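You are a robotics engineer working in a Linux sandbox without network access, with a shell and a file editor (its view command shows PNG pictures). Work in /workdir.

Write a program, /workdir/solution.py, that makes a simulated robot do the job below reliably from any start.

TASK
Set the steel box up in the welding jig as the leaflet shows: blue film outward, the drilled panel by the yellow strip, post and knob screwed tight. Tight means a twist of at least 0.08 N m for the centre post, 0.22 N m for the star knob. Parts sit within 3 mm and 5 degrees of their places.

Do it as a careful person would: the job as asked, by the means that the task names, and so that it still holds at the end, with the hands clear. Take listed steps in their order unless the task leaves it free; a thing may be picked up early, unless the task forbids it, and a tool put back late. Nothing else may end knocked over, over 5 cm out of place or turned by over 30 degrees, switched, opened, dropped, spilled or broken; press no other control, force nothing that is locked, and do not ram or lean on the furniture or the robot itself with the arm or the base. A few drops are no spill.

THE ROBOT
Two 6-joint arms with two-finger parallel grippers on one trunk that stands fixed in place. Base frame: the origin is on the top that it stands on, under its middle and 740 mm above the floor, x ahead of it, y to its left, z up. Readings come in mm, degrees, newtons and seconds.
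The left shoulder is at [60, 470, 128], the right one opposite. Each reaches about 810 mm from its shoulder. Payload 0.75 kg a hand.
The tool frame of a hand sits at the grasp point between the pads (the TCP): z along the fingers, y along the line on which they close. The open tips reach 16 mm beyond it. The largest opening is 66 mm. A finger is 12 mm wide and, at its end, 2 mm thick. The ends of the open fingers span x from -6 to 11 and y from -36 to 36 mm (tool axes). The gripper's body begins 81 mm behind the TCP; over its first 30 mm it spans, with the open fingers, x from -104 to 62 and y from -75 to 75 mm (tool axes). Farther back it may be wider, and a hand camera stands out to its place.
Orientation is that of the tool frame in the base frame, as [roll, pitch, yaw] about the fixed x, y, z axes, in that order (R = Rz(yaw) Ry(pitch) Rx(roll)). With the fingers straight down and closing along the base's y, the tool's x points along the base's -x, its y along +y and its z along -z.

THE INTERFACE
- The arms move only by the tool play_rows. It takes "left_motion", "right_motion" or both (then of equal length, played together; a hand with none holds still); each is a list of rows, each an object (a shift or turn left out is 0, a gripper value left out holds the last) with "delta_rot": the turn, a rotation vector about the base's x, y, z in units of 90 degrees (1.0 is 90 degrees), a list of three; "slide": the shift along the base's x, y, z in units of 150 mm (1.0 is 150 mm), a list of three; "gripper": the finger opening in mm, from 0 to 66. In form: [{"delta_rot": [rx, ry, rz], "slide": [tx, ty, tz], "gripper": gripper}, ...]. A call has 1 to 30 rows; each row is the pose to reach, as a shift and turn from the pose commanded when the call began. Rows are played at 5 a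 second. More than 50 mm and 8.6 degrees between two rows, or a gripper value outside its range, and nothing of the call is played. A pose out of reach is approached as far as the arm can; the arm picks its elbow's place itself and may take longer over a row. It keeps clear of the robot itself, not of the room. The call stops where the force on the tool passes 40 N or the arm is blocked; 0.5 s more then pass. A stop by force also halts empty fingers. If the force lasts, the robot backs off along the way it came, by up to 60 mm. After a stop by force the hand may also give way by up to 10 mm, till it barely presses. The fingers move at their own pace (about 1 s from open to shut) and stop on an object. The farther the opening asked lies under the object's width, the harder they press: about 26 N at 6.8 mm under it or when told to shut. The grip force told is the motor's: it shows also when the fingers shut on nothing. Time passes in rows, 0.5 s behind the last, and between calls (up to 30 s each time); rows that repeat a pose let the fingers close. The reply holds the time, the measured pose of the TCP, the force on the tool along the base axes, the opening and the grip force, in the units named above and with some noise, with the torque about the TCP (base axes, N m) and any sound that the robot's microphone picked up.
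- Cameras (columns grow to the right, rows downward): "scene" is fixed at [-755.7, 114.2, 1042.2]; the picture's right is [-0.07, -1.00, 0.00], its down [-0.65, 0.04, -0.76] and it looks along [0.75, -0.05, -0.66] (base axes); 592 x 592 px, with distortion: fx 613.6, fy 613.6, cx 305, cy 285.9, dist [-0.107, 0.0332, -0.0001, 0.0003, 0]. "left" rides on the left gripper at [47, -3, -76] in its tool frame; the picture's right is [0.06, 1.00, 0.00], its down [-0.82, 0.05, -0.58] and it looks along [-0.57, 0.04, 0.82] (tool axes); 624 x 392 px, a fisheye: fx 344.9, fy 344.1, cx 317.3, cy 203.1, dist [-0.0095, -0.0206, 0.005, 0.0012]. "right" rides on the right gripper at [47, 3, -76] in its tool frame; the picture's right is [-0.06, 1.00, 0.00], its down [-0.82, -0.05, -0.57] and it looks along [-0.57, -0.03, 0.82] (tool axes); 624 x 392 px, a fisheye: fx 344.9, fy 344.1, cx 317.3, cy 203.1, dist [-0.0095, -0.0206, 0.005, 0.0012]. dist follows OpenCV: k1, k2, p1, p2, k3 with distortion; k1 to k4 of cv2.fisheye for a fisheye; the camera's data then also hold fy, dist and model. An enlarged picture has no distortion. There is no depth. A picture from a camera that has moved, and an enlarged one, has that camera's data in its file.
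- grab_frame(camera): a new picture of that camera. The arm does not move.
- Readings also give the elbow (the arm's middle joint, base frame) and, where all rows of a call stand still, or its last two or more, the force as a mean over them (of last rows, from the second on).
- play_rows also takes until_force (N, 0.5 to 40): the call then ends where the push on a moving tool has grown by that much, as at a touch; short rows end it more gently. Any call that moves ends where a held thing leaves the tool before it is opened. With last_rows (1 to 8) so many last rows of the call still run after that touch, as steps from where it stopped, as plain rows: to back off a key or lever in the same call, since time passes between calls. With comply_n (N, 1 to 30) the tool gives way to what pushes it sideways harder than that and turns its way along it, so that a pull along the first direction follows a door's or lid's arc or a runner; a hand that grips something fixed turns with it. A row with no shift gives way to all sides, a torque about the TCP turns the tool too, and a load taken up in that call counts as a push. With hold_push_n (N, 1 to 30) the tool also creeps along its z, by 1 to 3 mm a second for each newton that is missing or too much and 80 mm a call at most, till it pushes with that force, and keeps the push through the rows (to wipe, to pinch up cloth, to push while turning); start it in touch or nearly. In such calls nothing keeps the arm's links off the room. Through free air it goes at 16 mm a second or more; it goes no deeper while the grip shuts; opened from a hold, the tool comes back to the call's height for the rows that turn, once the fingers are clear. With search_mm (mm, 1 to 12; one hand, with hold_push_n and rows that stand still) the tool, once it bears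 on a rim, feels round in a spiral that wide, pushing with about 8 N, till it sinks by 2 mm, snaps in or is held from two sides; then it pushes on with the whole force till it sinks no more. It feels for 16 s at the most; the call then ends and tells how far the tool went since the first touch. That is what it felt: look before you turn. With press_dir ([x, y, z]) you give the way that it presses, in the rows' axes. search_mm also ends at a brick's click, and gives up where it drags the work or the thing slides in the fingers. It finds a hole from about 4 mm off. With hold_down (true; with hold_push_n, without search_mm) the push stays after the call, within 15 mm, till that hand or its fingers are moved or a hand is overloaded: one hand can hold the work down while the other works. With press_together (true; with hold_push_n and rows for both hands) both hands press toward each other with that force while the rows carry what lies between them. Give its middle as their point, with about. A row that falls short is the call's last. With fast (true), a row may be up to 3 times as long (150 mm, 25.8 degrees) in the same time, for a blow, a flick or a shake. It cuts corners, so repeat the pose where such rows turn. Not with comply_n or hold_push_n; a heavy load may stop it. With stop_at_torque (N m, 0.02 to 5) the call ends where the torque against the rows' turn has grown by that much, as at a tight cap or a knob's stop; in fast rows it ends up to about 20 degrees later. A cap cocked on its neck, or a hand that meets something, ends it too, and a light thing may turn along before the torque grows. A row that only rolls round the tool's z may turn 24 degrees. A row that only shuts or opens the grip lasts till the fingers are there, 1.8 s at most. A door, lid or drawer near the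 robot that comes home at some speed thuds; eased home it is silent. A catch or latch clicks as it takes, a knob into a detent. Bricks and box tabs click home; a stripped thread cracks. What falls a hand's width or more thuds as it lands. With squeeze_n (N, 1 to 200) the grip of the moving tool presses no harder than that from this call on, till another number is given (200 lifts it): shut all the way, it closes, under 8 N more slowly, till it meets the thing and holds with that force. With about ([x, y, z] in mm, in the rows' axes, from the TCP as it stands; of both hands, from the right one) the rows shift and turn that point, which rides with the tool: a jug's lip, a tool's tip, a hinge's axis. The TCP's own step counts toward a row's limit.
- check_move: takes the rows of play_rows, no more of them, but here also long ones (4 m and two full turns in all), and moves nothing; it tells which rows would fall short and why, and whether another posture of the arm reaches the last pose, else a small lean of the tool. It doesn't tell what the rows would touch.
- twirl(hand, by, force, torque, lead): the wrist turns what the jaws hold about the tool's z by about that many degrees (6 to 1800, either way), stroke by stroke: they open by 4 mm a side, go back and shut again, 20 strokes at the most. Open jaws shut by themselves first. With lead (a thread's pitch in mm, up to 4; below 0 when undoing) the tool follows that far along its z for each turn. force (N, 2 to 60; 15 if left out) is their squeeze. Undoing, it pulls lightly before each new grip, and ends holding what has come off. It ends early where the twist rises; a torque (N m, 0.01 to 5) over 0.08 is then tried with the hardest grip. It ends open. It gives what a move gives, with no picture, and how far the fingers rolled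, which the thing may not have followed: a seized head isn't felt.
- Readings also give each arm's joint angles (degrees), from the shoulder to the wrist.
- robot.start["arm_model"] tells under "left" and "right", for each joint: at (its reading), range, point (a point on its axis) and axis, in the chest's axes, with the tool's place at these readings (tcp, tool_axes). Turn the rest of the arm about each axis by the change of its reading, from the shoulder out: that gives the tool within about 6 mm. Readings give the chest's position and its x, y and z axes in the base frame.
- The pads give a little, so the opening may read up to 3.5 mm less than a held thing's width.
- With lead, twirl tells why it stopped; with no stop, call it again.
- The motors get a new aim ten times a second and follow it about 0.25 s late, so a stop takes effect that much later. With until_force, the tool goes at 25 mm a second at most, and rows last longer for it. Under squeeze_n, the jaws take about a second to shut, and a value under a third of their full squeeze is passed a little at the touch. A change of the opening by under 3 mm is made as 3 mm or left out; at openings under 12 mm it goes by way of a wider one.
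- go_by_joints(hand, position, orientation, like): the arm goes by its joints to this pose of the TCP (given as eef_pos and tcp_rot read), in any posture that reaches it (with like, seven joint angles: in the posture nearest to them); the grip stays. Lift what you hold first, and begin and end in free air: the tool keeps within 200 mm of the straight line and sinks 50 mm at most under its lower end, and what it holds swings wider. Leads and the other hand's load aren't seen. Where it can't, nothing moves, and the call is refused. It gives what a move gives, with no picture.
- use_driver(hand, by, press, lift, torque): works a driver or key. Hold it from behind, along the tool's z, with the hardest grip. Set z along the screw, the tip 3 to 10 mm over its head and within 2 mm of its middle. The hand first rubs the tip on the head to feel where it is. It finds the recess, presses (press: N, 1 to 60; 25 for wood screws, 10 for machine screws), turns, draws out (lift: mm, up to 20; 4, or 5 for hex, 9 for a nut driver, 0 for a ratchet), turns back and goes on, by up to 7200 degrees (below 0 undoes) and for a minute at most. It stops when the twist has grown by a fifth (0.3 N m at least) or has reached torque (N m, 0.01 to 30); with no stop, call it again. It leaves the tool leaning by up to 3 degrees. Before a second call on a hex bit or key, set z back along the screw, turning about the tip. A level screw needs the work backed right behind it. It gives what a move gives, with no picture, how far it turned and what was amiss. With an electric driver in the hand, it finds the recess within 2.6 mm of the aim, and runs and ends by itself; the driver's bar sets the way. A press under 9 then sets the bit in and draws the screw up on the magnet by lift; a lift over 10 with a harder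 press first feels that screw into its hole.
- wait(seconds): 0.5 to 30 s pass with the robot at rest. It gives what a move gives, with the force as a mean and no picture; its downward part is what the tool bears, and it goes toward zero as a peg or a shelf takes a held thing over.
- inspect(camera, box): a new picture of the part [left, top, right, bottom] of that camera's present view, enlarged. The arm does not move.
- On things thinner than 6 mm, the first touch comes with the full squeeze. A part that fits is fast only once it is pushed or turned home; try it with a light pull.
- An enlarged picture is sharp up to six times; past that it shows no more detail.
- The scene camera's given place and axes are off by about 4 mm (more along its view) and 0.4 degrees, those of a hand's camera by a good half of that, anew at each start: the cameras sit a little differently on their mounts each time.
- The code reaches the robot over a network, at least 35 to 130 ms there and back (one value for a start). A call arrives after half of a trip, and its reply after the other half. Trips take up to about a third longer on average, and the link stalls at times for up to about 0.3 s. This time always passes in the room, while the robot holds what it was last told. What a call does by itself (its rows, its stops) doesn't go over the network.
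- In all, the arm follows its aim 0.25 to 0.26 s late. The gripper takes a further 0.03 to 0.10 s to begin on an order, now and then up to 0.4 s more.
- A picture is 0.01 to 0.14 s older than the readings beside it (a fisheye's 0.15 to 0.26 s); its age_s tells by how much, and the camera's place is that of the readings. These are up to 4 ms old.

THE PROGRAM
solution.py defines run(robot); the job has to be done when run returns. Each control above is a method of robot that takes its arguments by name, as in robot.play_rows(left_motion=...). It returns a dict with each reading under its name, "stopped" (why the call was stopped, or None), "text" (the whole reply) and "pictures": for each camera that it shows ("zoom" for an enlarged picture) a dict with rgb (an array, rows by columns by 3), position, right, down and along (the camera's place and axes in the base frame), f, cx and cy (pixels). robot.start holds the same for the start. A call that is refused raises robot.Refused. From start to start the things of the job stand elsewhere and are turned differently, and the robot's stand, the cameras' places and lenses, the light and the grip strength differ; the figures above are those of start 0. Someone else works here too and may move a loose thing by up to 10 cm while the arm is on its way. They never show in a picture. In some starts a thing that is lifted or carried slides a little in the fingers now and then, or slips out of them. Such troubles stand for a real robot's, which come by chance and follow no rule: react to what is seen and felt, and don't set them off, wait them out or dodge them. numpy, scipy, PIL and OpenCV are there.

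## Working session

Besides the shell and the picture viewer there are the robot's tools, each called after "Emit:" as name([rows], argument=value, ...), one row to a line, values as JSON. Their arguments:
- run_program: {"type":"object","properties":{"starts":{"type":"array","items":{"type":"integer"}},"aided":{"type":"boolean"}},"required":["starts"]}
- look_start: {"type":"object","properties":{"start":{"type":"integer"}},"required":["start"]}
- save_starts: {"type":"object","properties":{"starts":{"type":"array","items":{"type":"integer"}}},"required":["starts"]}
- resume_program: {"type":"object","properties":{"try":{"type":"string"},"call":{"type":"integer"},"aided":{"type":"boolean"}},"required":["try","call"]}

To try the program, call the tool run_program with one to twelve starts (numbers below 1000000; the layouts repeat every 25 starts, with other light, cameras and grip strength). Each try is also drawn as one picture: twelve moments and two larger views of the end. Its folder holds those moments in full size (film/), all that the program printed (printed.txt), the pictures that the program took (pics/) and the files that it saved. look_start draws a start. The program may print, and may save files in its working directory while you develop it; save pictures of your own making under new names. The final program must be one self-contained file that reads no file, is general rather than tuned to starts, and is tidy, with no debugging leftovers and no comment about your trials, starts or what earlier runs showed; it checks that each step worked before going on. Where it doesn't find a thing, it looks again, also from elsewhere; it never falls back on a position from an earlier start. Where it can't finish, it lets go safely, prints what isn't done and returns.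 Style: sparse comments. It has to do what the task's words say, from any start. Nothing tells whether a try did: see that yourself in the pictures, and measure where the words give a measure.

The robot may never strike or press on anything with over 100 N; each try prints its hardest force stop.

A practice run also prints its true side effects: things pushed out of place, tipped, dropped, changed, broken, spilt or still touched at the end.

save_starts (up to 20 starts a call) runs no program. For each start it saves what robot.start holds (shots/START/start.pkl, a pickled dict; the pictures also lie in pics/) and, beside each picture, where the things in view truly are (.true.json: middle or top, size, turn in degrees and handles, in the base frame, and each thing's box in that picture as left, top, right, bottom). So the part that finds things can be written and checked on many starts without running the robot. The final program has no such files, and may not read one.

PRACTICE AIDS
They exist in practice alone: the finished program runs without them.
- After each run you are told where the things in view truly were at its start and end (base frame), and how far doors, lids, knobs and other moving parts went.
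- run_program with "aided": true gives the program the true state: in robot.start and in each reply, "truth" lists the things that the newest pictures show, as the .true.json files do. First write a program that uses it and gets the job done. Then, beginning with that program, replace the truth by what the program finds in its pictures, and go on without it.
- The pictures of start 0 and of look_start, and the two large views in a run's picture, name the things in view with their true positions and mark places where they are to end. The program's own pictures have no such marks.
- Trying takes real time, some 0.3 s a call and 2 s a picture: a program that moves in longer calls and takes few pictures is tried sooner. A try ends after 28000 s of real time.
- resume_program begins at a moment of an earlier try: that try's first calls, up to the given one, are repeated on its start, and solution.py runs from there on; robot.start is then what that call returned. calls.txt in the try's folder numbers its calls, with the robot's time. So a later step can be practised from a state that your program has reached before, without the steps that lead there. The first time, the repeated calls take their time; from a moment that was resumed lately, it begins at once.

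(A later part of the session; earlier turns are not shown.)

```bash
cd /workdir; cat src/m_job.py src/l_hands.py
```

```text
def spun(height, step=15):
    return [pose(Z * height, rz(a)) for a in range(0, 360, step)]


def block_pose(side):
    """Side 0 faces away from the yellow strip, side 2 lies along it."""
    R = rz(90 * side)
    return pose(R @ vec(0, PINS[1 - side % 2] - 9.55, PLATE), R)


def panel_pose(side):
    return block_pose(side) @ pose((0, -11.5, 5))


Thread = collections.namedtuple("Thread", "level turns torque hold width")


class Job(Handler):
    """The steps of the leaflet, done by the left arm."""

    def __init__(self, robot):
        super().__init__(robot, "left")
        self.helper = Handler(robot, "right", self.world)
        self.tight = []
        CELL[0] = self  #dev

    def sits(self, part, T, place):
        """Whether a pose is near enough to a place; a picture tells the height of a slender part poorly."""
        panel = part in self.world.panels
        weights = vec(1, 1, 0.5 if panel or part.period < 180 else 1)
        off = vec(norm(apply(T - place, part.middle) * weights), angle(T[:3, 2], Z))
        return (off < ((2.1, 2.2) if panel else (2.8, 4))).all()

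    def locate(self, part, place):
        """A part's pose in the jig, near a place, or None. Where it seems amiss, a second picture decides."""
        w, found, earlier = self.world, None, []
        for turn in (None, 60, -60):
            for view in [self.arm.look()] if turn is None else self.view_from_above(apply(w.jig.T, place[:3, 3]), turn):
                part.T, part.base, before = w.jig.T @ place, None, w.jig.T
                self.anchor(view, w.jig)
                for first in earlier:
                    first.T = w.jig.T @ inv(before) @ first.T
                views = earlier + [view] + (self.from_afar(part) if part.radius > 60 else [])
                fit = fit_near(views, part, w.jig.T @ place, self.screens(part))
                if fit.share > part.shows and fit.count > 25:
                    part.T, found = fit.T, inv(w.jig.T) @ fit.T
                    if earlier or self.sits(part, found, place):
                        return found
                    earlier = [view]
        if found is None:
            w.lose(part)
        else:
            part.T = w.jig.T @ found
        return found

    def seated(self, part, seat):
        """The pose of a seat in which a part is seen to have come to rest, or None."""
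        jig = self.world.jig
        if part.T is None and part.last is None:
            return None
        near = inv(jig.T) @ (part.last if part.T is None else part.T)
        place = min(seat.poses, key=lambda P: sum(gap(P, near)))
        if norm((place - near)[:2, 3]) > 12:
            return None
        T = self.locate(part, place)
        if T is None or not self.sits(part, T, place):
            say('TROUBLE not in place', part.name, loud=True)  #dev
            return None
        part.T, part.base = jig.T @ levelled(T, place[2, 3]), jig
        return place

    def convey(self, part, seat):
        """Bring a part to its seat or, if it cannot get there as it lies, to a place where it can be taken anew."""
        stopovers = functools.partial(self.planner.stopovers, part, seat)
        if not self.held:
            self.misses = 0
            self.take(part, lambda: itertools.chain([seat], stopovers(part.rest + (not part.relaid))))
        first = [s for s in (seat, self.bound_for) if self.misses < 3]
        target, k = self.destination(itertools.chain(first, stopovers()))
        self.insert(target, k)
        self.release()
        part.base, part.relaid = None if target is seat else target.base, target is not seat

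    def fetch(self, part, seat):
        """Have the right arm bring a part into the left one's reach."""
        w, helper, own = self.world, self.helper, self.world.jig.T
        stopovers = functools.partial(self.planner.stopovers, part, seat, bringer=helper.arm)
        self.park()
        CELL[0] = helper  #dev
        try:
            if not helper.arm.model.ready:
                helper.calibrate()
            w.rebase(helper.arm.model.jig())
            helper.take(part, stopovers)
            helper.insert(*helper.destination(itertools.chain([helper.bound_for], stopovers())))
            helper.release()
        except Trouble as mishap:
            say('TROUBLE helper', mishap, loud=True)  #dev
            helper.recover()
        helper.withdraw()
        helper.park()
        CELL[0] = self  #dev
        w.rebase(own)
        if part.T is not None:
            w.lose(part)

    def mount(self, parts, seat):
        """Get like parts into the poses of a seat."""
        waiting = list(parts)
        self.planner.shunned = []
        TAG[0] = parts[0].name  #dev
        for _ in range(9 + 3 * len(parts)):
            part = waiting[0]
            try:
                self.convey(part, seat)
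            except Trouble as mishap:
                say('TROUBLE', mishap, loud=True)  #dev
                self.misses += 1
                if not self.held:
                    waiting.append(waiting.pop(0))
                self.recover()
                if self.held:
                    continue
                if isinstance(mishap, OutOfReach) and norm(part.last[:3, 3] - self.helper.arm.shoulder) < 560:
                    self.fetch(part, seat)
            place = self.seated(part, seat)
            if place is not None:
                say('MOUNTED', part.name)  #dev
                waiting.remove(part)
                if not waiting:
                    return
                seat.poses = [P for P in seat.poses if P is not place]
            elif part.T is None and part.last is not None:
                self.take_stock(self.views_round(part.last[:3, 3]))
        raise Trouble("the %s cannot be brought to its place" % waiting[0].name)

    def wrench(self, most):
        """Turn on in small steps till the wrist bears the most torque, or for as far as the fingers may slip."""
        arm, twists, end = self.arm, [0.0, 0.0], self.arm.rolled + 41
        while arm.rolled < end and len(twists) < 14 and np.mean(twists[-2:]) < most:
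            arm.roll(arm.rolled + (3 if max(twists) > 0.29 else 6))
            twists.append(arm.mean_twist(2))
            say('wrench', arm.q[5], twists[-1], arm.opening, truth(self, self.TT))  #dev
        return float(max(np.mean(twists[-2:]), np.mean(twists[-5:])))

    def screw(self, part, thread):
        """Turn a part down its thread; the twist that the wrist bore at the end."""
        arm, jig = self.arm, self.world.jig
        axis = vec(*-arm.model.x[24:26], 0)
        TAG[0] = 'screw'; self.TT = part  #dev

        def over(rise, roll):
            T = pose(apply(jig.T, Z * (thread.level + thread.hold + rise)), downward(0))
            return T @ pose(R=rz(roll - arm.joints(T)[5])) @ pose(-axis)

        # The fingers meet the knob between its lobes.
        roll = -168 + (heading(over(0, -168)[:3, 1]) - heading(part.T[:3, 1])) % 60
        if not self.go(over(50, roll), thread.width + 24, [over(0, roll)]):
            raise Trouble("there is no way to the %s" % part.name)
        arm.settle(over(25, roll), axis, (0.8, 0.8, 1.5, 1, 1, 2))
        left, twist = 360 * thread.turns, 0.0
        for _ in range(2 * round(thread.turns) + 3):
            arm.settle(over(0, roll), axis, (0.45, 0.45, 1, 0.6, 0.6, 3))
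            if arm.grip(0) < thread.width / 2:
                raise Trouble("the %s is not on its thread" % part.name)
            free = left < 5 or arm.roll(min(125, roll + left), stop_at_torque=0.06 + thread.torque / 2)
            say('rolled', free, arm.q[5], arm.twist, arm.opening, arm.miss(over(0, arm.q[5]), axis), truth(self, part))  #dev
            if not free or roll + left <= 125:
                twist = self.wrench(thread.torque + 0.14)
            left -= arm.q[5] - roll
            arm.grip(thread.width + 14)
            say('opened', left, twist, truth(self, part))  #dev
            if twist > thread.torque + 0.14 or left < 0 and twist > 1.5 * thread.torque:
                break
            roll = -168 + (arm.q[5] + 168) % 60
            arm.roll(roll)
        arm.line(over(50, arm.q[5]), 9)
        arm.fix_aim()
        return twist

    def fasten(self, part, seat, thread):
        """Set a part on its thread and screw it tight."""
        jig, twist = self.world.jig, 0.0
        self.mount([part], seat)
        for _ in range(3):
            try:
                twist = self.screw(part, thread)
            except Trouble as mishap:
                say('TROUBLE', mishap, loud=True)  #dev
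                self.recover()
            T = self.locate(part, pose(Z * thread.level))
            if T is None:
                self.mount([part], seat)
                continue
            part.T, part.base = jig.T @ levelled(T, thread.level), jig
            if T[2, 3] < thread.level + 2.5 and twist > thread.torque + 0.02:
                say('TIGHT', part.name, twist, loud=True)  #dev
                self.tight.append(part)
                return
        raise Trouble("the %s cannot be screwed tight" % part.name)

    def assemble(self):
        w = self.world
        jig = w.jig
        TAG[0] = 'calib'  #dev
        self.helper.stand_aside()
        self.get_bearings()
        say('lost', [p.name for p in w.parts if p.T is None])  #dev
        self.fasten(w.post, Seat(jig, spun(PLATE + 4), (7,)), Thread(PLATE, turns=3, torque=0.08, hold=60, width=16))
        self.mount([w.ring], Seat(jig, spun(PLATE), (117, 72)))
        blocks = sorted(w.blocks, key=lambda b: 999 if b.T is None else heading(b.centre - self.arm.shoulder))
        self.mount(blocks, Seat(jig, [block_pose(side) for side in range(4)], (16,)))
        self.mount([w.drilled], Seat(jig, [panel_pose(2)], (23,)))
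        self.mount([w.plain], Seat(jig, [panel_pose(0)], (23,)))
        self.mount(w.short, Seat(jig, [panel_pose(1), panel_pose(3)], (23,), hover=92, bulge=3.5))
        self.mount([w.cover], Seat(jig, spun(PLATE + 67, 180), (42, 8)))
        self.mount([w.washer], Seat(jig, spun(PLATE + 97), (20,)))
        self.fasten(w.knob, Seat(jig, spun(PLATE + 114), (4,), steepest=3),
                    Thread(PLATE + 107, turns=6.25, torque=0.22, hold=29, width=40))

    def undone(self):
        w = self.world
        return (["set the %s in place" % part.name for part in w.parts if part.base is not w.jig]
                + ["tighten the %s" % part.name for part in (w.post, w.knob) if part not in self.tight])


def run(robot):
    job = Job(robot)
    try:
        job.assemble()
        say('DONE', loud=True)  #dev
    except Exception as trouble:
        if not isinstance(trouble, Trouble): traceback.print_exc(file=sys.stdout)  #dev
        print("Stopped because %s. Not done: %s." % (trouble, ", ".join(job.undone())))
    job.withdraw()
    dump()  #dev


class Handler(Scout):
    """Takes parts and sets them down."""

    PROBES = ((0, 0), (0, 0), (0, 0.9), (0, -0.9), (1.2, 0), (-1.2, 0))

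    def __init__(self, robot, side, world=None):
        super().__init__(robot, side, world)
        self.planner = Planner(self.arm, self.world)
        self.width, self.clear, self.misses, self.bound_for = 0.0, 0.0, 0, None

    @property
    def tip(self):
        """The foot of the held part in the tool's frame."""
        return inv(self.G)[:3, 3]

    def approach(self, part, seats):
        """Stand off a part, with a plan to take it for the first of these seats that it can be brought to."""
        arm, planner = self.arm, self.planner
        turns, looks = [0, 70], 0
        for _ in range(24):
            if part.T is None:
                self.seek(part)
            plan = next(filter(None, (planner.choose(part, seat) for seat in seats())), None)
            if plan is None and turns:
                self.look_closely(part, turns.pop(0))
                continue
            if plan is None:
                self.world.lose(part)
                raise OutOfReach("the %s cannot be taken where it lies" % part.name)
            T = part.T @ plan.G
            say('plan', part, 'cost %.1f width %d opening %d lean %d' % (plan.cost, plan.grip.width, plan.opening, lean(T)), 'BOLD %.1f' % plan.grip.cost if plan.seat.manner is BOLD else '', arm.joints(T))  #dev
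            if not self.go(planner.standoff(T), plan.opening, [T]):
                planner.shun(T)
                continue
            if self.review(arm.look(), part) and (gap(part.T @ plan.G, T) < vec(8 + looks, 5 + 2 * looks)).all():
                around = self.world.surroundings(part)
                cost, opening = planner.taking(part, part.T @ plan.G, plan.grip.width, around, plan.seat.manner)
                if cost < math.inf:
                    return plan._replace(opening=opening)
            looks += 1
            if looks > 6:
                break
        raise Trouble("the %s is not where it was seen" % part.name)

    def close_in(self, part, G, opening):
        """Bring the open fingers round a part."""
        arm, T = self.arm, part.T @ G
        arm.fix_aim()
        arm.line(backed(T, 24), grip=opening)
        arm.settle(backed(T, 22), Z * TIPS, (0.8, 0.8, 1.5, 1, 1, 1))
        free = all(arm.creep(backed(T, back), Z * TIPS, (0.5, 0.5, 0.5, 0.8, 0.8, 1)) for back in (10, 0))
        if free and arm.q[2] < 32 and part.radius < 30:
            # The outstretched arm strays by more than a small part allows.
            fit = polish(arm.look(), part, part.T, self.screens(part), (3, 3, 2, 0.3, 0.3, 3))
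            say('between', fit.share, fit.count, deviation(fit.T @ G, T))  #dev
            part.T = fit.T if fit.share > 0.7 else part.T
            T = part.T @ G
        if free:
            arm.settle(T, Z * TIPS, (0.8, 0.8, 0.8, 1.2, 1.2, 1.2), 5)
        say('at grip', arm.miss(T, Z * TIPS))  #dev
        if norm(arm.miss(T, Z * TIPS)[:3]) > (4.5 if free else 2.5):
            raise Trouble("the fingers met something on their way to the %s" % part.name)

    def take(self, part, seats):
        arm = self.arm
        _, self.bound_for, grip, G, opening = self.approach(part, seats)
        self.planner.shun(part.T @ G, 1.5)
        self.close_in(part, G, opening)
        T = part.T @ G
        part.T, G = T @ inv(grip.G), grip.G
        lift = self.planner.lift(part)
        self.width = arm.grip(0)
        say('gripped', self.width, arm.miss(T, Z * TIPS))  #dev
        if not grip.width - 4.5 < self.width < grip.width + grip.play:
            arm.grip(opening)
            raise Trouble("the %s was missed" % part.name)
        self.planner.shunned.pop()
        self.held, self.width, part.base = part, max(grip.width, self.width), None
        slid = inv(part.T @ G) @ arm.T
        self.G = G @ pose(slid[:3, 3] * (1, 0, 1), rot(rotvec(slid[:3, :3]) * Y))
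        arm.load = part.mass
        T = arm.T
        self.clear = T[2, 3] + lift
        if not arm.line(shifted(T, Z * lift), 7):
            raise Trouble("the %s does not come free" % part.name)
        say('lifted', arm.miss(shifted(T, Z * lift), Z * TIPS), arm.opening)  #dev

    def destination(self, seats):
        """The first of these seats that the held part can be brought to, and the number of its pose."""
        obstacles = self.world.obstacles(self.held)
        for seat in seats:
            cost, k = self.planner.placing(self.held, self.G, self.width, seat, obstacles)
            if cost < math.inf:
                return seat, k
        raise Trouble("the %s cannot be set down as it is held" % self.held.name)

    def sight(self, seat):
        """Measure where the seat is and how the part sits in the fingers."""
        views = [self.arm.look()]
        if seat.base:
            self.anchor(views[0], seat.base)
        afar = self.from_afar(self.held) if self.held in self.world.panels and seat.base is self.world.jig else []
        if afar and self.fit_in_hand(views + afar):
            return
        if not self.fit_in_hand(views, FAINT if self.misses else 0.55) and seat.base:
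            raise Trouble("the %s does not show in the fingers" % self.held.name)

    def lower(self, at, end):
        """Go down in short strokes to a height, or till the part bears on something; the height that was reached."""
        arm, tip = self.arm, self.tip
        height = -arm.miss(at(0), tip)[2]
        for _ in range(8):
            step = (height - end) / max(1, math.ceil((height - end) / 10))
            free = arm.creep(at(height - step), tip, (0.45, 0.45, 0.8, 0.5, 0.5, 25 / self.held.radius))
            height = -arm.miss(at(0), tip)[2]
            if not free or height < end + 2:
                break
        return height

    def enter(self, seat, k, gate):
        """Thread the held part through a gate, feeling about for it if it catches."""
        arm, part = self.arm, self.held
        within = (0.4, 0.4, 1.2, 0.8, 0.8, min(0.8, 25 / part.radius))
        for aside in self.PROBES:
            def at(rise):
                return seat.over(k, rise, aside) @ self.G

            if gap(arm.T, at(gate + 3))[0] > 8:
                arm.line(at(gate + 5), 9)
            arm.settle(at(gate + 3), self.tip, within)
            self.sight(seat)
            arm.settle(at(gate + 3), self.tip, within)
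            say('at gate', gate, aside, arm.miss(at(gate + 3), self.tip))  #dev
            height = self.lower(at, max(gate - 6, -1))
            if height < max(gate - 3, 1.5):
                return at, height
            arm.line(shifted(arm.T, Z * 6))
        raise Trouble("the %s does not go in" % part.name)

    def insert(self, seat, k):
        """Bring the held part into a seat."""
        arm, part = self.arm, self.held

        def at(rise, aside=0.0):
            return seat.over(k, rise, (0, aside)) @ self.G

        if not self.go(at(seat.hover, seat.bulge), beyond=[at(0)]):
            self.planner.shun(at(0))
            raise Trouble("there is no way to the place of the %s" % part.name)
        self.clear = arm.T[2, 3]
        arm.fix_aim()
        self.sight(seat)
        if seat.bulge:
            arm.settle(at(74, seat.bulge), self.tip, (0.8, 0.8, 2, 1, 1, 1))
            arm.line(at(seat.gates[0] + 5, seat.bulge), 7)
        way, height = at, seat.hover
        for gate in seat.gates:
            way, height = self.enter(seat, k, gate)
        if height > 30 or not seat.gates:
            arm.line(way(9), 9)
            height = 9.0
        if height > 0.5:
            height = self.lower(way, -1 if seat.base else -3)
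        if seat.base:
            if part not in (self.world.ring, self.world.washer):
                self.sight(seat)
            say('landed', round(height, 1), deviation(arm.T @ inv(self.G), seat.goal(k)))  #dev
            self.check_landing(seat, k)

    def check_landing(self, seat, k):
        """Make sure that the held part has gone home. If not, its tilt may tell which way to shift the next try."""
        part, landed = self.held, self.arm.T @ inv(self.G)
        far, turn = gap(landed, seat.goal(k))
        turn = turn if part.period >= 180 else angle(landed[:3, 2], Z)
        home, trim = far < 3.5 and turn < 3.5, 0 * Z
        if part in self.world.panels:
            # An end that lies too far out rides high on a corner foot of the jig, or slips askew past it.
            off, rise = deviation(landed, seat.goal(k)), landed[2, 0] * part.skin[:, 0].max()
            askew = abs(off[0]) > 2 and abs(off[5]) > 1.1
            home = far < 6 and off[2] + abs(rise) < 6 and not askew
            trim = -np.clip(off[0] if askew else rise / 3, -1.1, 1.1) * seat.goal(k)[:3, 0]
        elif part is self.world.cover:
            # The higher lip rides on a panel.
            home = home and turn < 2.3
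            trim = -1.3 * unit(landed[:3, 2] * (1, 1, 0))
        seat.trim = 0 * Z if home else 0.6 * seat.trim + trim
        if not home:
            raise Trouble("the %s does not go home" % part.name)

    def release(self):
        arm, part = self.arm, self.held
        part.T = arm.T @ inv(self.G)
        arm.grip(min(66, self.width + 10))
        self.held, arm.load = None, 0.0
        T = part.T @ self.G
        arm.line(backed(T, 20), 7)
        arm.line(self.planner.standoff(T))

    def recover(self):
        """After a mishap, get the hand clear and find out what became of the part in it."""
        arm, part = self.arm, self.held
        if part and arm.grip(0) < self.width / 2.5:
            part.T = arm.T @ inv(self.G)
            self.world.lose(part)
            self.held, arm.load = None, 0.0
            arm.grip(min(66, self.width + 10))
        say('recover', arm.opening, bool(self.held))  #dev
        with contextlib.suppress(Trouble):
            if not self.held and arm.T[2, 3] < 170:
                arm.line(backed(arm.T, 20), 7)
            arm.line(raised(arm.T, self.clear if self.held else min(arm.T[2, 3] + 30, 200), arm.shoulder), 7)
        arm.fix_aim()
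        if self.held:
            self.fit_in_hand([arm.look()])

    def withdraw(self):
        """Put down whatever is still held, and take the hand up and clear."""
        arm = self.arm
        with contextlib.suppress(Trouble):
            if self.held:
                self.insert(*self.destination(self.planner.stopovers(self.held)))
                self.release()
        with contextlib.suppress(Trouble):
            if self.held:
                arm.line(shifted(arm.T, -Z * self.held.lowest(arm.T @ inv(self.G))), 5, until_force=8)
        arm.grip(66 if arm.T[2, 3] > 160 else max(arm.opening, self.width + 10))
        with contextlib.suppress(Trouble):
            arm.line(raised(arm.T, 260, arm.shoulder))
```

```bash
cd /workdir; cat src/k_eyes.py
```

```text
def aimed(point, distance, R, given):
    """The tool's pose with these axes at which a point shows clear of the fingers."""
    sight = R @ rot(Y * -15) @ Z
    return pose(point - distance * sight - R @ given[:3, 3], R)


class Scout:
    """Moves the arm about and keeps the knowledge of the table up to date."""

    HIGH = 305.0
    TOUR = ((5, 400), (0, 600), (-22, 600), (-45, 470), (-72, 580), (-68, 380), (-95, 520), (-92, 270))

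    def __init__(self, robot, side, world=None):
        self.robot = robot
        self.arm = Arm(robot, side)
        self.world = world or World(self.arm.shoulder)
        self.held, self.G = None, None

    def balls(self, opening=None):
        """The hand with its load; on the way nothing may pass between the fingers either."""
        balls = np.vstack([hand_points(max(self.arm.opening, opening or 0)), BETWEEN])
        if self.held:
            balls = np.vstack([balls, with_radius(apply(inv(self.G), self.held.skin), 0)])
        return balls

    def go(self, T, grip=None, beyond=()):
        """Go to a pose by a free way; False if there is none, or the robot would not go on beyond it."""
        arm = self.arm
        way = route(arm, self.world.obstacles(self.held), arm.q, arm.joints(T), self.balls(grip))
        say('no way' if way is None else 'go %d' % len(way))  #dev
        if way is None or not arm.allows(way + [arm.joints(U) for U in beyond]):
            return False
        arm.sweep(way, grip)
        return True

    def screens(self, *skip):
        if self.held:
            self.held.T = self.arm.T @ inv(self.G)
        return self.world.screens(*skip)

    def stand_aside(self):
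        """Take the hand up and turn the arm to point straight ahead, out of the other one's way."""
        arm = self.arm
        if abs(arm.q[0]) > 20:
            w = (arm.read[:3, 3] - arm.shoulder) * (1, 1, 0)
            q = backward(shifted(arm.read, unit(w) * min(0, 380 - norm(w)) + Z * (330 - arm.read[2, 3])), arm.shoulder)
            arm.sweep([q, q * (0, 1, 1, 1, 1, 0)])

    def park(self):
        if not self.go(pose(self.arm.afield(0, 330) + Z * self.HIGH, downward(0))):
            self.stand_aside()

    def overhead(self, point, yaw, tilt=0.0, toward=0.0):
        """The pose above everything from which a point of the table shows; None where the arm cannot take it."""
        arm = self.arm
        R = downward(yaw, tilt, toward)
        T = aimed(point, 0, R, arm.lens.given)
        sight = R @ rot(Y * -15) @ Z
        T = shifted(T, sight * (self.HIGH - T[2, 3]) / sight[2])
        if arm.slack(arm.model.joints(T, 0)) > 3 and self.world.obstacles().around(T, self.balls()) > 20:
            return T
        return None

    def view_from_above(self, point, turn=0):
        bearing, mirror = heading(point - self.arm.shoulder), self.arm.mirror
        for tilt in (0, 10, 20, 30, 40):
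            for side in (0, -30, -60, 180) if tilt else (0,):
                T = self.overhead(point, bearing + turn + side % -180 * mirror, tilt, bearing + side * mirror)
                if T is not None and self.go(T, 66):
                    return [self.arm.look()]
        return []

    def tour(self, turn=0):
        views = []
        for bearing, distance in self.TOUR:
            views += self.view_from_above(self.arm.afield(bearing, distance), turn)
        return views

    def fit_stack(self, view, base, start, sigma, reaches):
        """Fit the jig or the rack, together with the parts in it."""
        return refine([view], self.world.group(base), start, sigma, reaches, self.screens(*self.world.stack(base)))

    def get_bearings(self):
        """Find the jig, calibrate the hand by it, and look for everything else on the table."""
        arm, jig = self.arm, self.world.jig
        arm.fix_aim()
        arm.sweep([arm.joints(raised(arm.T, self.HIGH, arm.shoulder))], 66)
        self.scene = View(self.robot.grab_frame(camera="scene")["pictures"]["scene"])
        seen = find_jig(self.scene, jig.shape)
        arm.look()
        jig.T = levelled(self.seek_jig() if seen is None else seen, FEET)
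        views = self.calibrate()
        for view in self.tour():
            self.learn(view, 24)
            views.append(view)
        for view in views:
            view.tool = arm.model.tool(view.q, 0)
            view.T = view.tool @ arm.model.camera(view.given)
        self.world.trunk.T = np.eye(4) if seen is None else jig.T @ inv(seen)
        self.scene.T = self.world.trunk.T @ self.scene.T
        self.take_stock(views)

    def seek_jig(self):
        for turn, bearing in itertools.product((0, 70), (-45, -15, -75)):
            for view in self.view_from_above(self.arm.afield(bearing, 300), turn):
                T = find_jig(view, self.world.jig.shape)
                if T is not None:
                    return T
        raise Trouble("the jig is not to be found")

    def calibrate(self):
        """Learn from sights of the jig and of the fingertips how the hand and its camera truly stand."""
        arm, jig = self.arm, self.world.jig
        arm.fix_aim()
        arm.look()
        arm.model.origin = jig.T
        out, views = heading(jig.centre - arm.shoulder), []
        for yaw, tilt, toward in ((0, 0, 0), (80, 0, 0), (160, 15, 0), (90, 20, 90), (0, 20, -60),
                                  (-80, 15, 0), (-160, 0, 0), (-90, 20, -90), (0, 20, 0)):
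            tilts = [rz(toward) @ X * tilt + X * more for more in (0, 10, 20, 30, 40, 50)]
            poses = (self.overhead(jig.T[:3, 3], out + yaw, norm(t), out + heading(t)) for t in tilts)
            if not any(T is not None and self.go(T, 66) for T in poses):
                continue
            if not arm.model.mount.any():
                arm.grip(35)
                close = arm.look(apply(arm.T, Z * TIPS), 40)
                tips = find_fingertips(close, arm.opening)
                arm.model.mount -= deviation(tips.T, close.tool)[:3] * (tips.share > 0.8)
                arm.grip(66)
            views.append(arm.look())
            self.learn(views[-1], 70 if len(arm.model.sights) < 3 else 24)
        if not arm.model.ready:
            raise Trouble("the hand's camera does not show the jig and the fingers well enough")
        arm.warmth = float(np.median([view.table_warmth() for view in views]))
        for view in views:
            view.warmth = arm.warmth
        return views

    def learn(self, view, reach):
        """Fit the jig to a picture in which it may lie so many pixels off, and correct the arm's model by it."""
        w, jig, tries = self.world, self.world.jig, []
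        for yaw in np.arange(-(reach // 20), reach // 20 + 1) * 2.0:
            T = turned(jig.T, rz(yaw))
            score, start, end = best_shift(view, w.group(jig), T, reach, self.screens(*w.stack(jig)), 2.7)
            tries.append((score, swing(view, T, start, end)))
        fit = best(self.fit_stack(view, jig, T, LOOSE, (6, 6, 4, 3, 2)) for T in likeliest(tries, 2))
        say('learn', round(fit.share, 2), fit.count)  #dev
        if fit.share > 0.66 and fit.count > 150:
            self.arm.model.learn(view.q, 0, view, fit)
            w.rebase(self.arm.model.jig())

    def take_stock(self, views):
        """Find in these pictures whatever has no known place."""
        w = self.world
        if w.leaflet.T is None:
            w.leaflet.T = levelled(find_leaflet(views, w.leaflet.shape, w.jig.centre).T)
        if w.rack.T is None:
            w.rack.T = find_rack(views, w)
        panels = [p for p in w.panels if p.T is None]
        if panels and w.rack.T is not None:
            if any(p.last is not None for p in panels):
                self.follow_rack(clearest(views, w.rack, w.rack.T, [], 3))
            sort_panels(views, panels, w)
        for group in ([w.board], w.blocks, [w.post], [w.ring], [w.cover], [w.washer], [w.knob]):
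            if group == [w.post] and w.post.T is None and w.board.T is not None:
                w.post.T = find_on_peg(views, w.post, w)
            if group == [w.post] and w.post.T is None and w.post.last is not None:
                w.post.T = find_on_jig(views, w.post, w)
            lost = [t for t in group if t.T is None]
            if lost:
                for thing, T in zip(lost, find_things(views, lost[0], w, len(lost))):
                    thing.T = T
                    say('found', thing)  #dev
        w.ground += [t.centre[:2] for t in w.known()]

    def views_round(self, point):
        return [view for turn in (0, 80, -80) for view in self.view_from_above(point * (1, 1, 0), turn)]

    def seek(self, part):
        """Look for a part round its last place, then everywhere."""
        if part.last is not None:
            self.take_stock(self.views_round(part.last[:3, 3]))
        for turn in (0, 70):
            if part.T is None:
                self.take_stock(self.tour(turn) + self.view_from_above(self.world.jig.centre, turn))
                part.not_at = []
        if part.T is None:
            raise Trouble("the %s is not to be found" % part.name)

    def look_closely(self, part, turn):
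        """Review a part from as near as the arm and its neighbours allow."""
        arm, bearing = self.arm, heading(part.centre - self.arm.shoulder)
        for side, distance, tilt, yaw in itertools.product((0, -45, 45), (160, 220), (0, 15, 30, 45), (turn, 0)):
            T = aimed(part.centre, distance, downward(bearing + side + yaw, tilt, bearing + side), arm.lens.given)
            hidden = screened(apply(part.T, part.skin), apply(T, arm.lens.given[:3, 3]), self.screens(part), -1).mean()
            if ((hidden < 0.3 or part.base) and arm.slack(arm.model.joints(T, 0)) > 2
                    and self.world.obstacles().around(T, self.balls(66)) > 20 and self.go(T, 66)):
                self.review(arm.look(), part)
                return

    def follow_rack(self, views, reach=110, yaws=range(-30, 31, 3)):
        """Find the rack again near its last place; False if it does not show there."""
        w = self.world
        others = self.screens(*w.stack(w.rack))
        fit = best(self.fit_stack(view, w.rack, T, (5, 5, 1, 0.2, 0.2, 3), (8, 6, 4, 3, 2)) for view in views
                   for T in [w.rack.T] + likeliest(search(view, w.group(w.rack), w.rack.T, reach, yaws, others), 2))
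        say('rack', round(fit.share, 2), fit.count, deviation(fit.T, w.rack.T))  #dev
        if fit.share > 0.55:
            w.move(w.rack, fit.T)
        return fit.share > 0.55

    def review(self, view, part):
        """Bring a part and its neighbours up to date from a close picture; False if the part is not there."""
        w = self.world
        if part.base is w.rack and not self.follow_rack([view], 10, (0,)):
            self.follow_rack(self.views_round(w.rack.centre))
            return False
        gone = []
        for thing in [part] + w.known(part, w.trunk, w.jig, w.rack):
            others = self.screens(thing)
            visible = shown(view, thing, thing.T, others)[1]
            beside = norm(thing.centre - part.centre) <= thing.radius + 150
            if thing is not part and (thing.base or not beside or visible < 0.3):
                continue
            if thing in w.panels:
                fit = polish_standing(view, thing, others)
            else:
                levels = w.levels(thing.centre, thing)
                if thing in w.parts and abs(thing.askew(thing.T)) > 3:
                    fit = polish_propped(view, thing, thing.T, others, levels)
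                else:
                    shift = to_ground(view, thing, thing.T, levels)
                    fit = polish(view, thing, shifted(thing.T, shift * (norm(shift) < 6)), others)
                    fit = grounded(view, thing, fit, levels, others)
                if thing is part and (fit.share < 0.85 or part in (w.ring, w.washer, w.knob)):
                    fresh = fit_anew(view, part, levels, others)
                    fit = fresh if fresh.score > fit.score + 0.08 * fit.count else fit
            say('review', thing, round(fit.share, 2), fit.count, deviation(fit.T, thing.T))  #dev
            least = 0.46 if thing in (w.post, w.knob) else 0.62
            if fit.share > least and (thing is part or gap(fit.T, thing.T)[0] < 20):
                thing.T = fit.T if thing in w.parts else levelled(fit.T, fit.T[2, 3])
            elif thing is part or thing is not w.leaflet and fit.share < 0.25 and visible > 0.45:
                gone.append(thing)
        for thing in gone:
            thing.not_at.append(thing.centre)
            w.lose(thing)
        if gone and part not in w.panels:
            self.take_stock([view])
        return part not in gone

    def anchor(self, view, base):
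        """Refit the jig or the rack to a picture, which takes up what the arm's model misses in this posture."""
        start = self.arm.model.jig() if base is self.world.jig else base.T
        fit = self.fit_stack(view, base, start, (0.7, 0.7, 0.7, 0.1, 0.1, 0.2), (5, 4, 3, 2))
        say('anchor', round(fit.share, 2), fit.count, deviation(fit.T, start))  #dev
        if fit.share > 0.6 and fit.count > 80 and gap(fit.T, start)[0] < 3.5:
            self.world.move(base, fit.T)

    def from_afar(self, part):
        """An enlarged picture of the jig from the fixed camera, if it shows enough of it and of a part."""
        jig = self.world.jig
        c = self.scene.project(jig.centre + Z * 45)
        half = 150 * self.scene.f[0] / norm(jig.centre - self.scene.T[:3, 3])
        c = np.clip(c, half, vec(self.scene.w, self.scene.h) - half - 1)
        box = [int(v) for v in (*(c - half), *(c + half))]
        view = View(self.robot.inspect(camera="scene", box=box)["pictures"]["zoom"])
        view.T = self.world.trunk.T @ view.T
        view.screens = [(make_hand(self.arm.opening), self.arm.T)]
        fit = self.fit_stack(view, jig, jig.T, (3, 3, 3, 0.2, 0.2, 0.2), (8, 6, 4, 3, 2))
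        view.T = jig.T @ inv(fit.T) @ view.T
        keep(view, 'afar')  #dev
        say('afar', round(fit.share, 2), fit.count, deviation(fit.T, jig.T))  #dev
        return [view] if fit.share > 0.5 and len(outline(view, part.shape, part.T, self.screens(part))[0]) > 20 else []

    def fit_in_hand(self, views, least=0.55):
        """Measure how the part sits in the fingers; False if it does not show there."""
        part, tool = self.held, self.arm.T
        others = self.screens(part)

        def fitted(reaches, sliding, turning, x=0, z=0, turn=0, roll=0):
            T = tool @ pose((x, 0, z + 8), rot(Y * turn + X * roll)) @ pose(Z * -8) @ inv(self.G)
            return refine(views, part.shape, T, (sliding, 0.6, sliding, 1.5, turning, 1.5), reaches, others, tool)

        def worth(fit):
            """The farther the part would have slid and turned, the better it has to match."""
            off = deviation(fit.T @ self.G, tool)
            return fit.score - fit.count * (0.012 * norm(off[:3]) + 0.02 * abs(off[4]))

        near, far = (5, 4, 3, 2), (16, 11, 7, 4, 3, 2)
        rolls = (0, -0.8, 0.8, -1.6, 1.6) if part is self.world.post else (0,)
        fit = best(fitted(near, 0.2, 0.25, roll=roll) for roll in rolls)
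        if len(views) > 1:
            slid = fitted(near, 3, 4)
            fit = slid if worth(slid) > worth(fit) + 0.03 * slid.count else fit
        # A panel shows the hand's camera little more than its edge, too little to tell a slide by.
        edge_on = part in self.world.panels and len(views) == 1
        for tries in (itertools.product((near, far), (3,), (0.25, 4)),
                      itertools.product((far,), (3,), (4,), (0, -4, 4), (0, 5), (0, -7, 7, -18, 18))):
            if fit.share < 0.88 and not edge_on:
                slid = max((fitted(*t) for t in tries), key=worth)
                fit = slid if worth(slid) > worth(fit) + 0.1 * slid.count and slid.count > 0.9 * fit.count else fit
        say('in hand', part.name, round(fit.share, 2), fit.count, deviation(fit.T @ self.G, tool))  #dev
        shows = fit.share > min(least, part.shows)
        if shows:
            self.G = inv(fit.T) @ tool
        return shows
```

```bash
cd /workdir; cat src/h_find.py
```

```text
COLOURS = {
    "yellow": lambda l, r, b: (l > 0.3) & (r < 0.03) & (b < -0.34),
    "red": lambda l, r, b: r > 0.5,
    "ochre": lambda l, r, b: (l > -0.5) & (l < 0.6) & (r > 0.01) & (r < 0.3) & (b < -0.32),
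    "tan": lambda l, r, b: (l > 0.15) & (r > -0.04) & (r < 0.15) & (b < -0.08) & (b > -0.32),
    "blue": lambda l, r, b: (r < -0.25) & (b > 0.26),
    "white": lambda l, r, b: (l > 0.42) & (r < -0.07) & (b > 0.03),
    "black": lambda l, r, b: (l < 0.2) & (r < -0.06) & (r > -0.25) & (b > 0.05),
    "grey": lambda l, r, b: (r < -0.07) & (r > -0.22) & (b > 0.07),
}
LOOSE = (10, 10, 10, 3, 3, 3)


def blobs(view, colour, level, least, others=()):
    """Patches of a colour that cover at least so many mm2, as their points on a level; largest first."""
    eye = view.T[:3, 3]
    mask = COLOURS[colour](*view.tint) & view.free
    P = view.on_plane(np.argwhere(mask)[:, ::-1], level)
    mask[mask] = (np.abs(P).max(1) < 900) & ~screened(P, eye, others, 3)
    _, labels, stats, _ = cv2.connectedComponentsWithStats(mask.astype(np.uint8))
    found = []
    for k in np.flatnonzero(stats[1:, 4] >= 12) + 1:
        P = view.on_plane(np.argwhere(labels == k)[:, ::-1], level)
        area = float((np.linalg.norm(eye - P, axis=1) ** 3).sum() / (eye[2] - level) / view.f[0] ** 2)
        if area > least:
            found.append((area, P))
    return sorted(found, key=lambda f: -f[0])


def long_axis(P):
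    return np.linalg.eigh(np.cov(P[:, :2].T))[1][:, 1]


def find_jig(view, jig):
    """The jig's pose in a picture from afar, by its yellow strip; or None."""
    tries = []
    for _, P in blobs(view, "yellow", FEET + PLATE, 300)[:3]:
        for flip in (0, 180):
            R = rz(heading(long_axis(P)) + flip)
            for along in (-60, 0, 60):
                T = pose(P.mean(0) + R @ vec(along, 96, -PLATE), R)
                tries += search(view, jig, T, 35, (-4, -2, 0, 2, 4))[:1]
    fit = best(refine([view], jig, T, (20, 20, 6, 0.4, 0.4, 5), (4, 3, 2)) for T in likeliest(tries, 4))
    return fit.T if fit.share > 0.5 and fit.count > 200 else None


def find_fingertips(view, opening):
    """How far the fingertips lie from where the camera's given place puts them."""
    tips = make_fingertips(opening)
    view.free[:] = True
    fits = []
    for depth in (-6, -2, 2, 6):
        T = view.tool @ pose(Z * depth)
        _, start, end = best_shift(view, tips, T, view.f[0] / 10, blur=2.7)
        T = pose(swing(view, T, start, end)[:3, 3], T[:3, :3])
        fits.append(refine([view], tips, T, (5, 5, 5, 0.01, 0.01, 0.01), (6, 4, 3, 2)))
    return best(fits)


def find_leaflet(views, leaflet, centre):
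    """The leaflet's stand, as a white slope above the table that faces the work."""
    x, s = (a.ravel() for a in np.meshgrid(np.linspace(-200, 200, 9), (0.04, 0.3, 0.6, 0.95)))
    face = np.stack([x, 150 * s - 97, 260 * s + 2], 1)
    beside = np.vstack([face[:9] * (1, 1, 0) - Y * 15, face[[0, 8, 9, 17]] * (1.15, 1, 1)])
    maps = []
    for view in views:
        l, r, b = view.tint
        white = np.where(view.free, ((l > 0.3) & (r < -0.05) & (b > 0.02)) - 0.5, 0).astype(np.float32)
        white[[0, -1]] = white[:, [0, -1]] = 0
        maps.append(cv2.GaussianBlur(white, (0, 0), 2))

    def scores(tries):
        c, s = np.cos(np.radians(tries[:, 2:])), np.sin(np.radians(tries[:, 2:]))
        x, y, z = np.vstack([face, beside]).T
        P = np.stack([tries[:, :1] + c * x - s * y, tries[:, 1:2] + s * x + c * y, 0 * c + z], -1)
        white = sum(sample(m, view.project(P)) for m, view in zip(maps, views))
        return white[:, :len(face)].mean(1) - white[:, len(face):].mean(1) + 0.5 * white[:, :9].mean(1)

    tries = np.array([(*(centre + rz(a) @ X * r)[:2], a - 90 + turn) for r in range(220, 520, 20)
                      for a in range(-180, 180, 4) for turn in range(-30, 31, 10)])
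    for size in (12, 6, 3):
        top = tries[np.argsort(-scores(tries))[:6]]
        steps = np.stack(np.meshgrid(*[np.arange(-2, 3)] * 3), -1).reshape(-1, 3) * (size, size, size / 4)
        tries = (top[:, None] + steps).reshape(-1, 3)
    x, y, yaw = tries[scores(tries).argmax()]
    return refine(views, leaflet, pose((x, y, 0), rz(yaw)), (10, 10, 1, 0.2, 0.2, 3), (6, 4, 3))


def shown(view, thing, T, others):
    """The pixels of a thing's skin that nothing else hides, and their share of the whole."""
    P = apply(T, thing.skin)
    uv = view.project(P)
    keep = view.inside(uv, 2) & ((P - view.T[:3, 3]) @ view.T[:3, 2] > 5)
    uv = uv[keep].round().astype(int)
    uv = uv[view.free[uv[:, 1], uv[:, 0]] & ~screened(P[keep], view.T[:3, 3], others, -1)]
    return uv, len(uv) / len(P)


def coloured(view, thing, T, others):
    """How much of a thing's place in the picture has its colour."""
    centre = apply(T, thing.middle)
    uv, _ = shown(view, thing, pose(centre, 0.85 * np.eye(3)) @ pose(-centre) @ T, others)
    return float(COLOURS[thing.colour](*view.tint[:, uv[:, 1], uv[:, 0]]).mean()) if len(uv) else 0.0


def polish(view, thing, T, others, sigma=None):
    """Fit a thing that lies about as supposed."""
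    scale = view.f[0] / norm(T[:3, 3] - view.T[:3, 3])
    reaches = (12, 8, 5, 3, 2) if scale > 2.5 else (6, 4, 3, 2) if scale > 1.2 else (3, 3, 2)
    sigma = sigma or (8, 8, 1.5 if thing.radius > 30 or scale > 1.9 else 0.12, 0.3, 0.3, 9)
    fit = refine([view], thing.shape, T, sigma, reaches, others, pose(apply(T, thing.middle)))
    if thing.reversible and fit.T[2, 2] < 0:
        fit.T = fit.T @ pose(2 * thing.middle, OVERTURNED)
    return fit


def to_ground(view, thing, T, levels):
    """The shift along the line of sight that puts a thing on the nearest level."""
    ray, low = apply(T, thing.middle) - view.T[:3, 3], thing.lowest(T)
    return ray * min((level - low for level in levels), key=abs) / min(ray[2], -1)


def grounded(view, thing, fit, levels, others):
    """One picture tells the distance of a small thing badly; but it lies on a level, and not inside another thing."""
    shift = to_ground(view, thing, fit.T, levels)
    if thing.radius < 30:
        fit.score -= fit.count * min(0.5, (shift[2] / 20) ** 2)
        steep = unit(apply(fit.T, thing.middle) - view.T[:3, 3])[2] ** 2
        fit.T = shifted(fit.T, shift * steep / (steep + 0.3) * (abs(shift[2]) < 10))
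        P = apply(fit.T, thing.skin)
        fit.score -= fit.count * min(0.4, screened(P, P + 0.01, others, -2).mean())
    return fit


def polish_propped(view, thing, T, others, levels):
    """Fit a thing that may be tilted."""
    fit = resting = polish(view, thing, T, others, (8, 8, 5, 9, 9, 9))
    for _ in range(2):
        T = shifted(resting.T, to_ground(view, thing, resting.T, levels))
        resting = polish(view, thing, T, others, (8, 8, 0.2, 4, 4, 4))
    fit = resting if resting.score > fit.score - 0.12 * fit.count else fit
    # A slight tilt of a small thing is more often a trick of the picture, the more so where its side is dark.
    if thing.radius < 30 and abs(thing.askew(fit.T)) < (24 if thing.colour == "black" else 12):
        righting = rot(unit(np.cross(fit.T[:3, 2], Z)) * thing.askew(fit.T))
        fit = polish(view, thing, turned(fit.T, righting, apply(fit.T, thing.middle)), others)
    return grounded(view, thing, fit, levels, others)


def polish_standing(view, panel, others):
    """Fit a panel in a slot, where it may have come to lean."""
    def leaning(turn):
        T = panel.T @ pose(R=rot(X * turn))
        return refine([view], panel.shape, T, (1.5, 0.7, 0.1, 1, 0.05, 0.7), (6, 4, 3, 2), others)

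    fit = leaning(0)
    other = best(leaning(turn) for turn in (-2, 2, -4, 4, -6, 6) if fit.share < 0.85)
    return other if other.share > fit.share + 0.1 else fit


def fit_at(view, thing, spot, reach, levels, others):
    """The best fit of a thing that lies in any of its ways near the line of sight to a spot."""
    eye = view.T[:3, 3]
    fits = []
    for R, period in thing.rests:
        tries = []
        for level in levels:
            height = apply(thing.lying(R, spot, level), thing.middle)[2]
            centre = eye + (spot - eye) * (height - eye[2]) / (spot[2] - eye[2])
            yaws = np.arange(0, period, min(12, 280 / thing.radius))
            tries += search(view, thing.shape, thing.lying(R, centre, level), reach, yaws, others, centre)[:2]
        fits += [grounded(view, thing, polish(view, thing, T, others), levels, others) for _, T in tries]
        if best(fits).share > 0.88 and len(fits) <= 2 * len(levels) and thing.radius > 30:
            break
    large = thing.radius * view.f[0] / norm(spot - eye) > 25

    def try_propped(starts):
        fit = best(fits)
        for T in starts:
            propped = polish_propped(view, thing, T, others, levels)
            if propped.score > fit.score + 0.15 * fit.count and (thing.radius > 30 or propped.share > fit.share + 0.06):
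                fits.append(propped)

    if isinstance(thing, Part) and 0.3 < best(fits).share < (0.88 if large else 0.6):
        tilts = [0 * Z] + [rz(a) @ X * 330 / thing.radius for a in range(0, 360, 60)]
        try_propped([shifted(turned(start.T, rot(tilt), apply(start.T, thing.middle)), unit(eye - spot) * 4)
                     for start in sorted(fits, key=lambda f: -f.score)[:2] for tilt in tilts])
    if isinstance(thing, Part) and large and thing.radius < 70 and 0.3 < best(fits).share < 0.8:
        try_propped(tumbled(view, thing, apply(best(fits).T, thing.middle), max(levels), others))
    return best(fits)


def fit_near(views, part, T, others):
    """Fit a part that should have this pose; a looser fit has to match clearly better."""
    lobed = part.period == 60
    if lobed:
        T = max(search(views[0], part.shape, T, 0.5, range(0, 60, 5), others), key=lambda f: f[0], default=(0, T))[1]

    def fitted(rise, sigma):
        start = shifted(T, Z * rise)
        return refine(views, part.shape, start, sigma, (6, 4, 3, 2), others, pose(apply(start, part.middle)))

    fit = fitted(0, (0.4, 0.4, 0.3, 0.2, 0.2, 5 if lobed else 0.4))
    loose = [fitted(rise, (1.5, 1.5, 3, 1.5, 1.5, 3)) for rise in (0, 4, -3)]
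    loose = best(f for f in loose if f.T[2, 3] > T[2, 3] - 5)
    say('check', part.name, len(views), fit.share, fit.count, deviation(fit.T, T), 'loose', loose.share, loose.count, deviation(loose.T, T))  #dev
    return loose if loose.score > fit.score + 0.15 * loose.count else fit


def fit_anew(view, thing, levels, others):
    """The best fit of a thing where it is supposed to be, or at a patch of its colour beside that place."""
    spots = [P.mean(0) for _, P in blobs(view, thing.colour, thing.centre[2], 0.3 * thing.radius ** 2, others)]
    beside = [spot for spot in spots if 5 < norm(spot - thing.centre) < 2 * thing.radius][:1]
    return best([fit_at(view, thing, thing.centre, 8, levels, others)]
                + [fit_at(view, thing, spot, 0.3 * thing.radius, levels, others) for spot in beside])


def tumbled(view, thing, spot, level, others):
    """The likeliest poses of a part that may have fallen any way up."""
    eye, tries = view.T[:3, 3], []
    for tilt in range(0, 181, 20):
        for spin in np.arange(0, thing.period, 20 / max(0.01, math.sin(math.radians(tilt)))):
            R = rot(X * tilt) @ rz(spin)
            height = apply(thing.lying(R, spot, level), thing.middle)[2]
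            centre = eye + (spot - eye) * (height - eye[2]) / (spot[2] - eye[2])
            tries += search(view, thing.shape, thing.lying(R, centre, level), 12, range(0, 360, 15), others, centre)[:1]
    return likeliest(tries, 12)


def find_things(views, thing, world, count=1):
    """Poses of things of one kind, from patches of their colour that nothing known explains."""
    others = world.screens(thing)
    masks = world.screens(thing, world.board)
    size = np.prod(np.sort(np.ptp(thing.skin, axis=0))[1:])
    patches = []
    tops = [0.0] + [top for _, top in world.tops(thing)] * (thing.last is not None)
    for view, top in itertools.product(views, tops):
        for area, P in blobs(view, thing.colour, top + thing.middle[2], 0.15 * size, masks):
            spot = P.mean(0)
            T = thing.lying(thing.rests[0][0], spot, top)
            near = spot[0] > -170 and norm(spot[:2] - world.shoulder[:2]) < 880
            if near and area < 3.5 * size and top in [0] + world.levels(spot, thing):
                whole = shown(view, thing, T, others)[1] * min(1.0, area / size + 0.4)
                patches.append((whole ** 3 / norm(spot - view.T[:3, 3]), view, spot))
    found, tried = [], []
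    twins = [t.centre for t in world.known(thing) if t.name == thing.name]
    for _, view, spot in sorted(patches, key=lambda p: -p[0])[:12 * count]:
        taken = [apply(f.T, thing.middle) for f in found if f.share > 0.8]
        if sum(norm(spot - s) < 25 for s in tried) < 2 and all(norm((spot - s)[:2]) > thing.radius for s in taken):
            tried.append(spot)
            fit = fit_at(view, thing, spot, 0.3 * thing.radius, world.levels(spot, thing), others)
            fit.share *= min(1.0, 0.4 + shown(view, thing, fit.T, others)[1])
            new = all(norm(apply(fit.T, thing.middle) - centre) > 0.5 * thing.radius for centre in twins)
            doubts = (abs(thing.askew(fit.T)) > 8) + sum(norm(spot - place) < thing.radius for place in thing.not_at)
            sure = fit.share > 0.55 + 0.1 * min(2, doubts) and fit.count > 40
            if new and sure and coloured(view, thing, fit.T, others) > 0.4:
                found.append(fit)
            if sum(f.share > 0.8 for f in found) == count:
                break
    poses = []
    for fit in sorted(found, key=lambda f: -f.share):
        if all(norm(apply(fit.T, thing.middle) - apply(T, thing.middle)) > thing.radius for T in poses):
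            poses.append(fit.T)
    return poses[:count]


def clearest(views, thing, T, others, count):
    """The pictures that show a thing best."""
    ranks = [shown(v, thing, T, others)[1] ** 3 / norm(apply(T, thing.middle) - v.T[:3, 3]) for v in views]
    return [views[k] for k in np.argsort(ranks)[::-1][:count] if ranks[k] > 1e-4]


def find_on_peg(views, post, world):
    others, options = world.screens(post), []
    for side in (-75, 75):
        T = pose(apply(world.board.T, (side, 0, 12)))
        fits = [polish(view, post, U, others) for view in clearest(views, post, T, others, 3)
                for _, U in search(view, post.shape, T, 6, others=others)]
        options += [(np.mean([f.share for f in fits]), best(fits))] if fits else []
    fit = max(options, key=lambda o: o[0], default=(0, best([])))[1]
    return fit.T if fit.share > 0.55 else None


def find_on_jig(views, post, world):
    """The post standing or lying on the plate, from which its colour does not set it off."""
    others, jig, tries = world.screens(post), world.jig, []
    for view in clearest(views, jig, jig.T, [], 1):
        for (R, period), x, y in itertools.product(post.rests, range(-100, 101, 40), range(-80, 81, 40)):
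            T = post.lying(R, apply(jig.T, (x, y, 0)), FEET + PLATE)
            tries += search(view, post.shape, T, 22, range(0, period, 5), others, apply(T, post.middle))[:1]
        tries = [(score, T) for score, T in tries if coloured(view, post, T, others) > 0.7]
    fit = best(refine(clearest(views, post, T, others, 3), post.shape, T, (5, 5, 0.3, 0.3, 0.3, 5), (5, 4, 3, 2),
                      others, pose(apply(T, post.middle))) for T in likeliest(tries, 12))
    return fit.T if fit.share > 0.54 and fit.count > 150 else None


def levelled(T, height=0.0):
    return pose((*T[:2, 3], height), rz(heading(T[:3, 0])))


def find_rack(views, world):
    """The rack, by the blue panels that stand in it."""
    others = world.screens(world.rack, *world.panels)
    row = make_rack()
    for x in RACK_SLOTS:
        row.boxes.append((vec(x - 1, -50, 10), vec(x + 1, 50, 80)))
        for side in (1, -1):
            for z, face in ((80, Z), (72.5, X * side)):
                row.line((x + side, -42, z), (x + side, 42, z), face)
    patches, fits = [], []
    for view in views:
        found = [P for area, P in blobs(view, "blue", 50, 500, others)
                 if area < 40000 and norm(P.mean(0) - world.shoulder) < 700]
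        groups = [np.vstack([Q for Q in found if norm(Q.mean(0) - P.mean(0)) < 170]) for P in found]
        patches += [(view, max(groups, key=len))] if groups else []
    for view, P in sorted(patches, key=lambda p: -len(p[1]))[:3]:
        for _, T in search(view, row, pose(P.mean(0) * (1, 1, 0)), 50, range(0, 180, 4), others)[:2]:
            fits += [refine([view], row, T @ pose(X * step), (8, 8, 0.1, 0.02, 0.02, 4), (4, 3, 2), others)
                     for step in (-46, 0, 46)]
    return levelled(best(fits).T) if best(fits).share > 0.5 else None


def sort_panels(views, panels, world):
    """Which panel stands in which slot of the rack, and which way its film faces."""
    slots = [world.rack.T @ slot for slot in world.free_slots()]
    scores = np.zeros((len(slots), len(panels), 2))
    for i, slot in enumerate(slots):
        others = world.screens(*panels) + [(world.short[0].shape, T) for T in slots if T is not slot]
        for view in clearest(views, world.plain, slot, others, 5):
            for j, k in np.ndindex(len(panels), 2):
                T = slot @ pose(R=rz(180 * k))
                fit = refine([view], panels[j].shape, T, (2, 2, 1, 0.3, 0.3, 0.5), (3, 2), others)
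                facing = unit(view.T[:3, 3] - T[:3, 3]) @ T[:3, 1]
                scores[i, j, k] += max(fit.score, -100) + 600 * facing * (coloured(view, panels[j], T, others) - 0.2)
    for i, j in zip(*linear_sum_assignment(-scores.max(2))):
        if scores[i, j].max() > 100:
            panels[j].T, panels[j].base = slots[i] @ pose(R=rz(180 * scores[i, j].argmax())), world.rack
```

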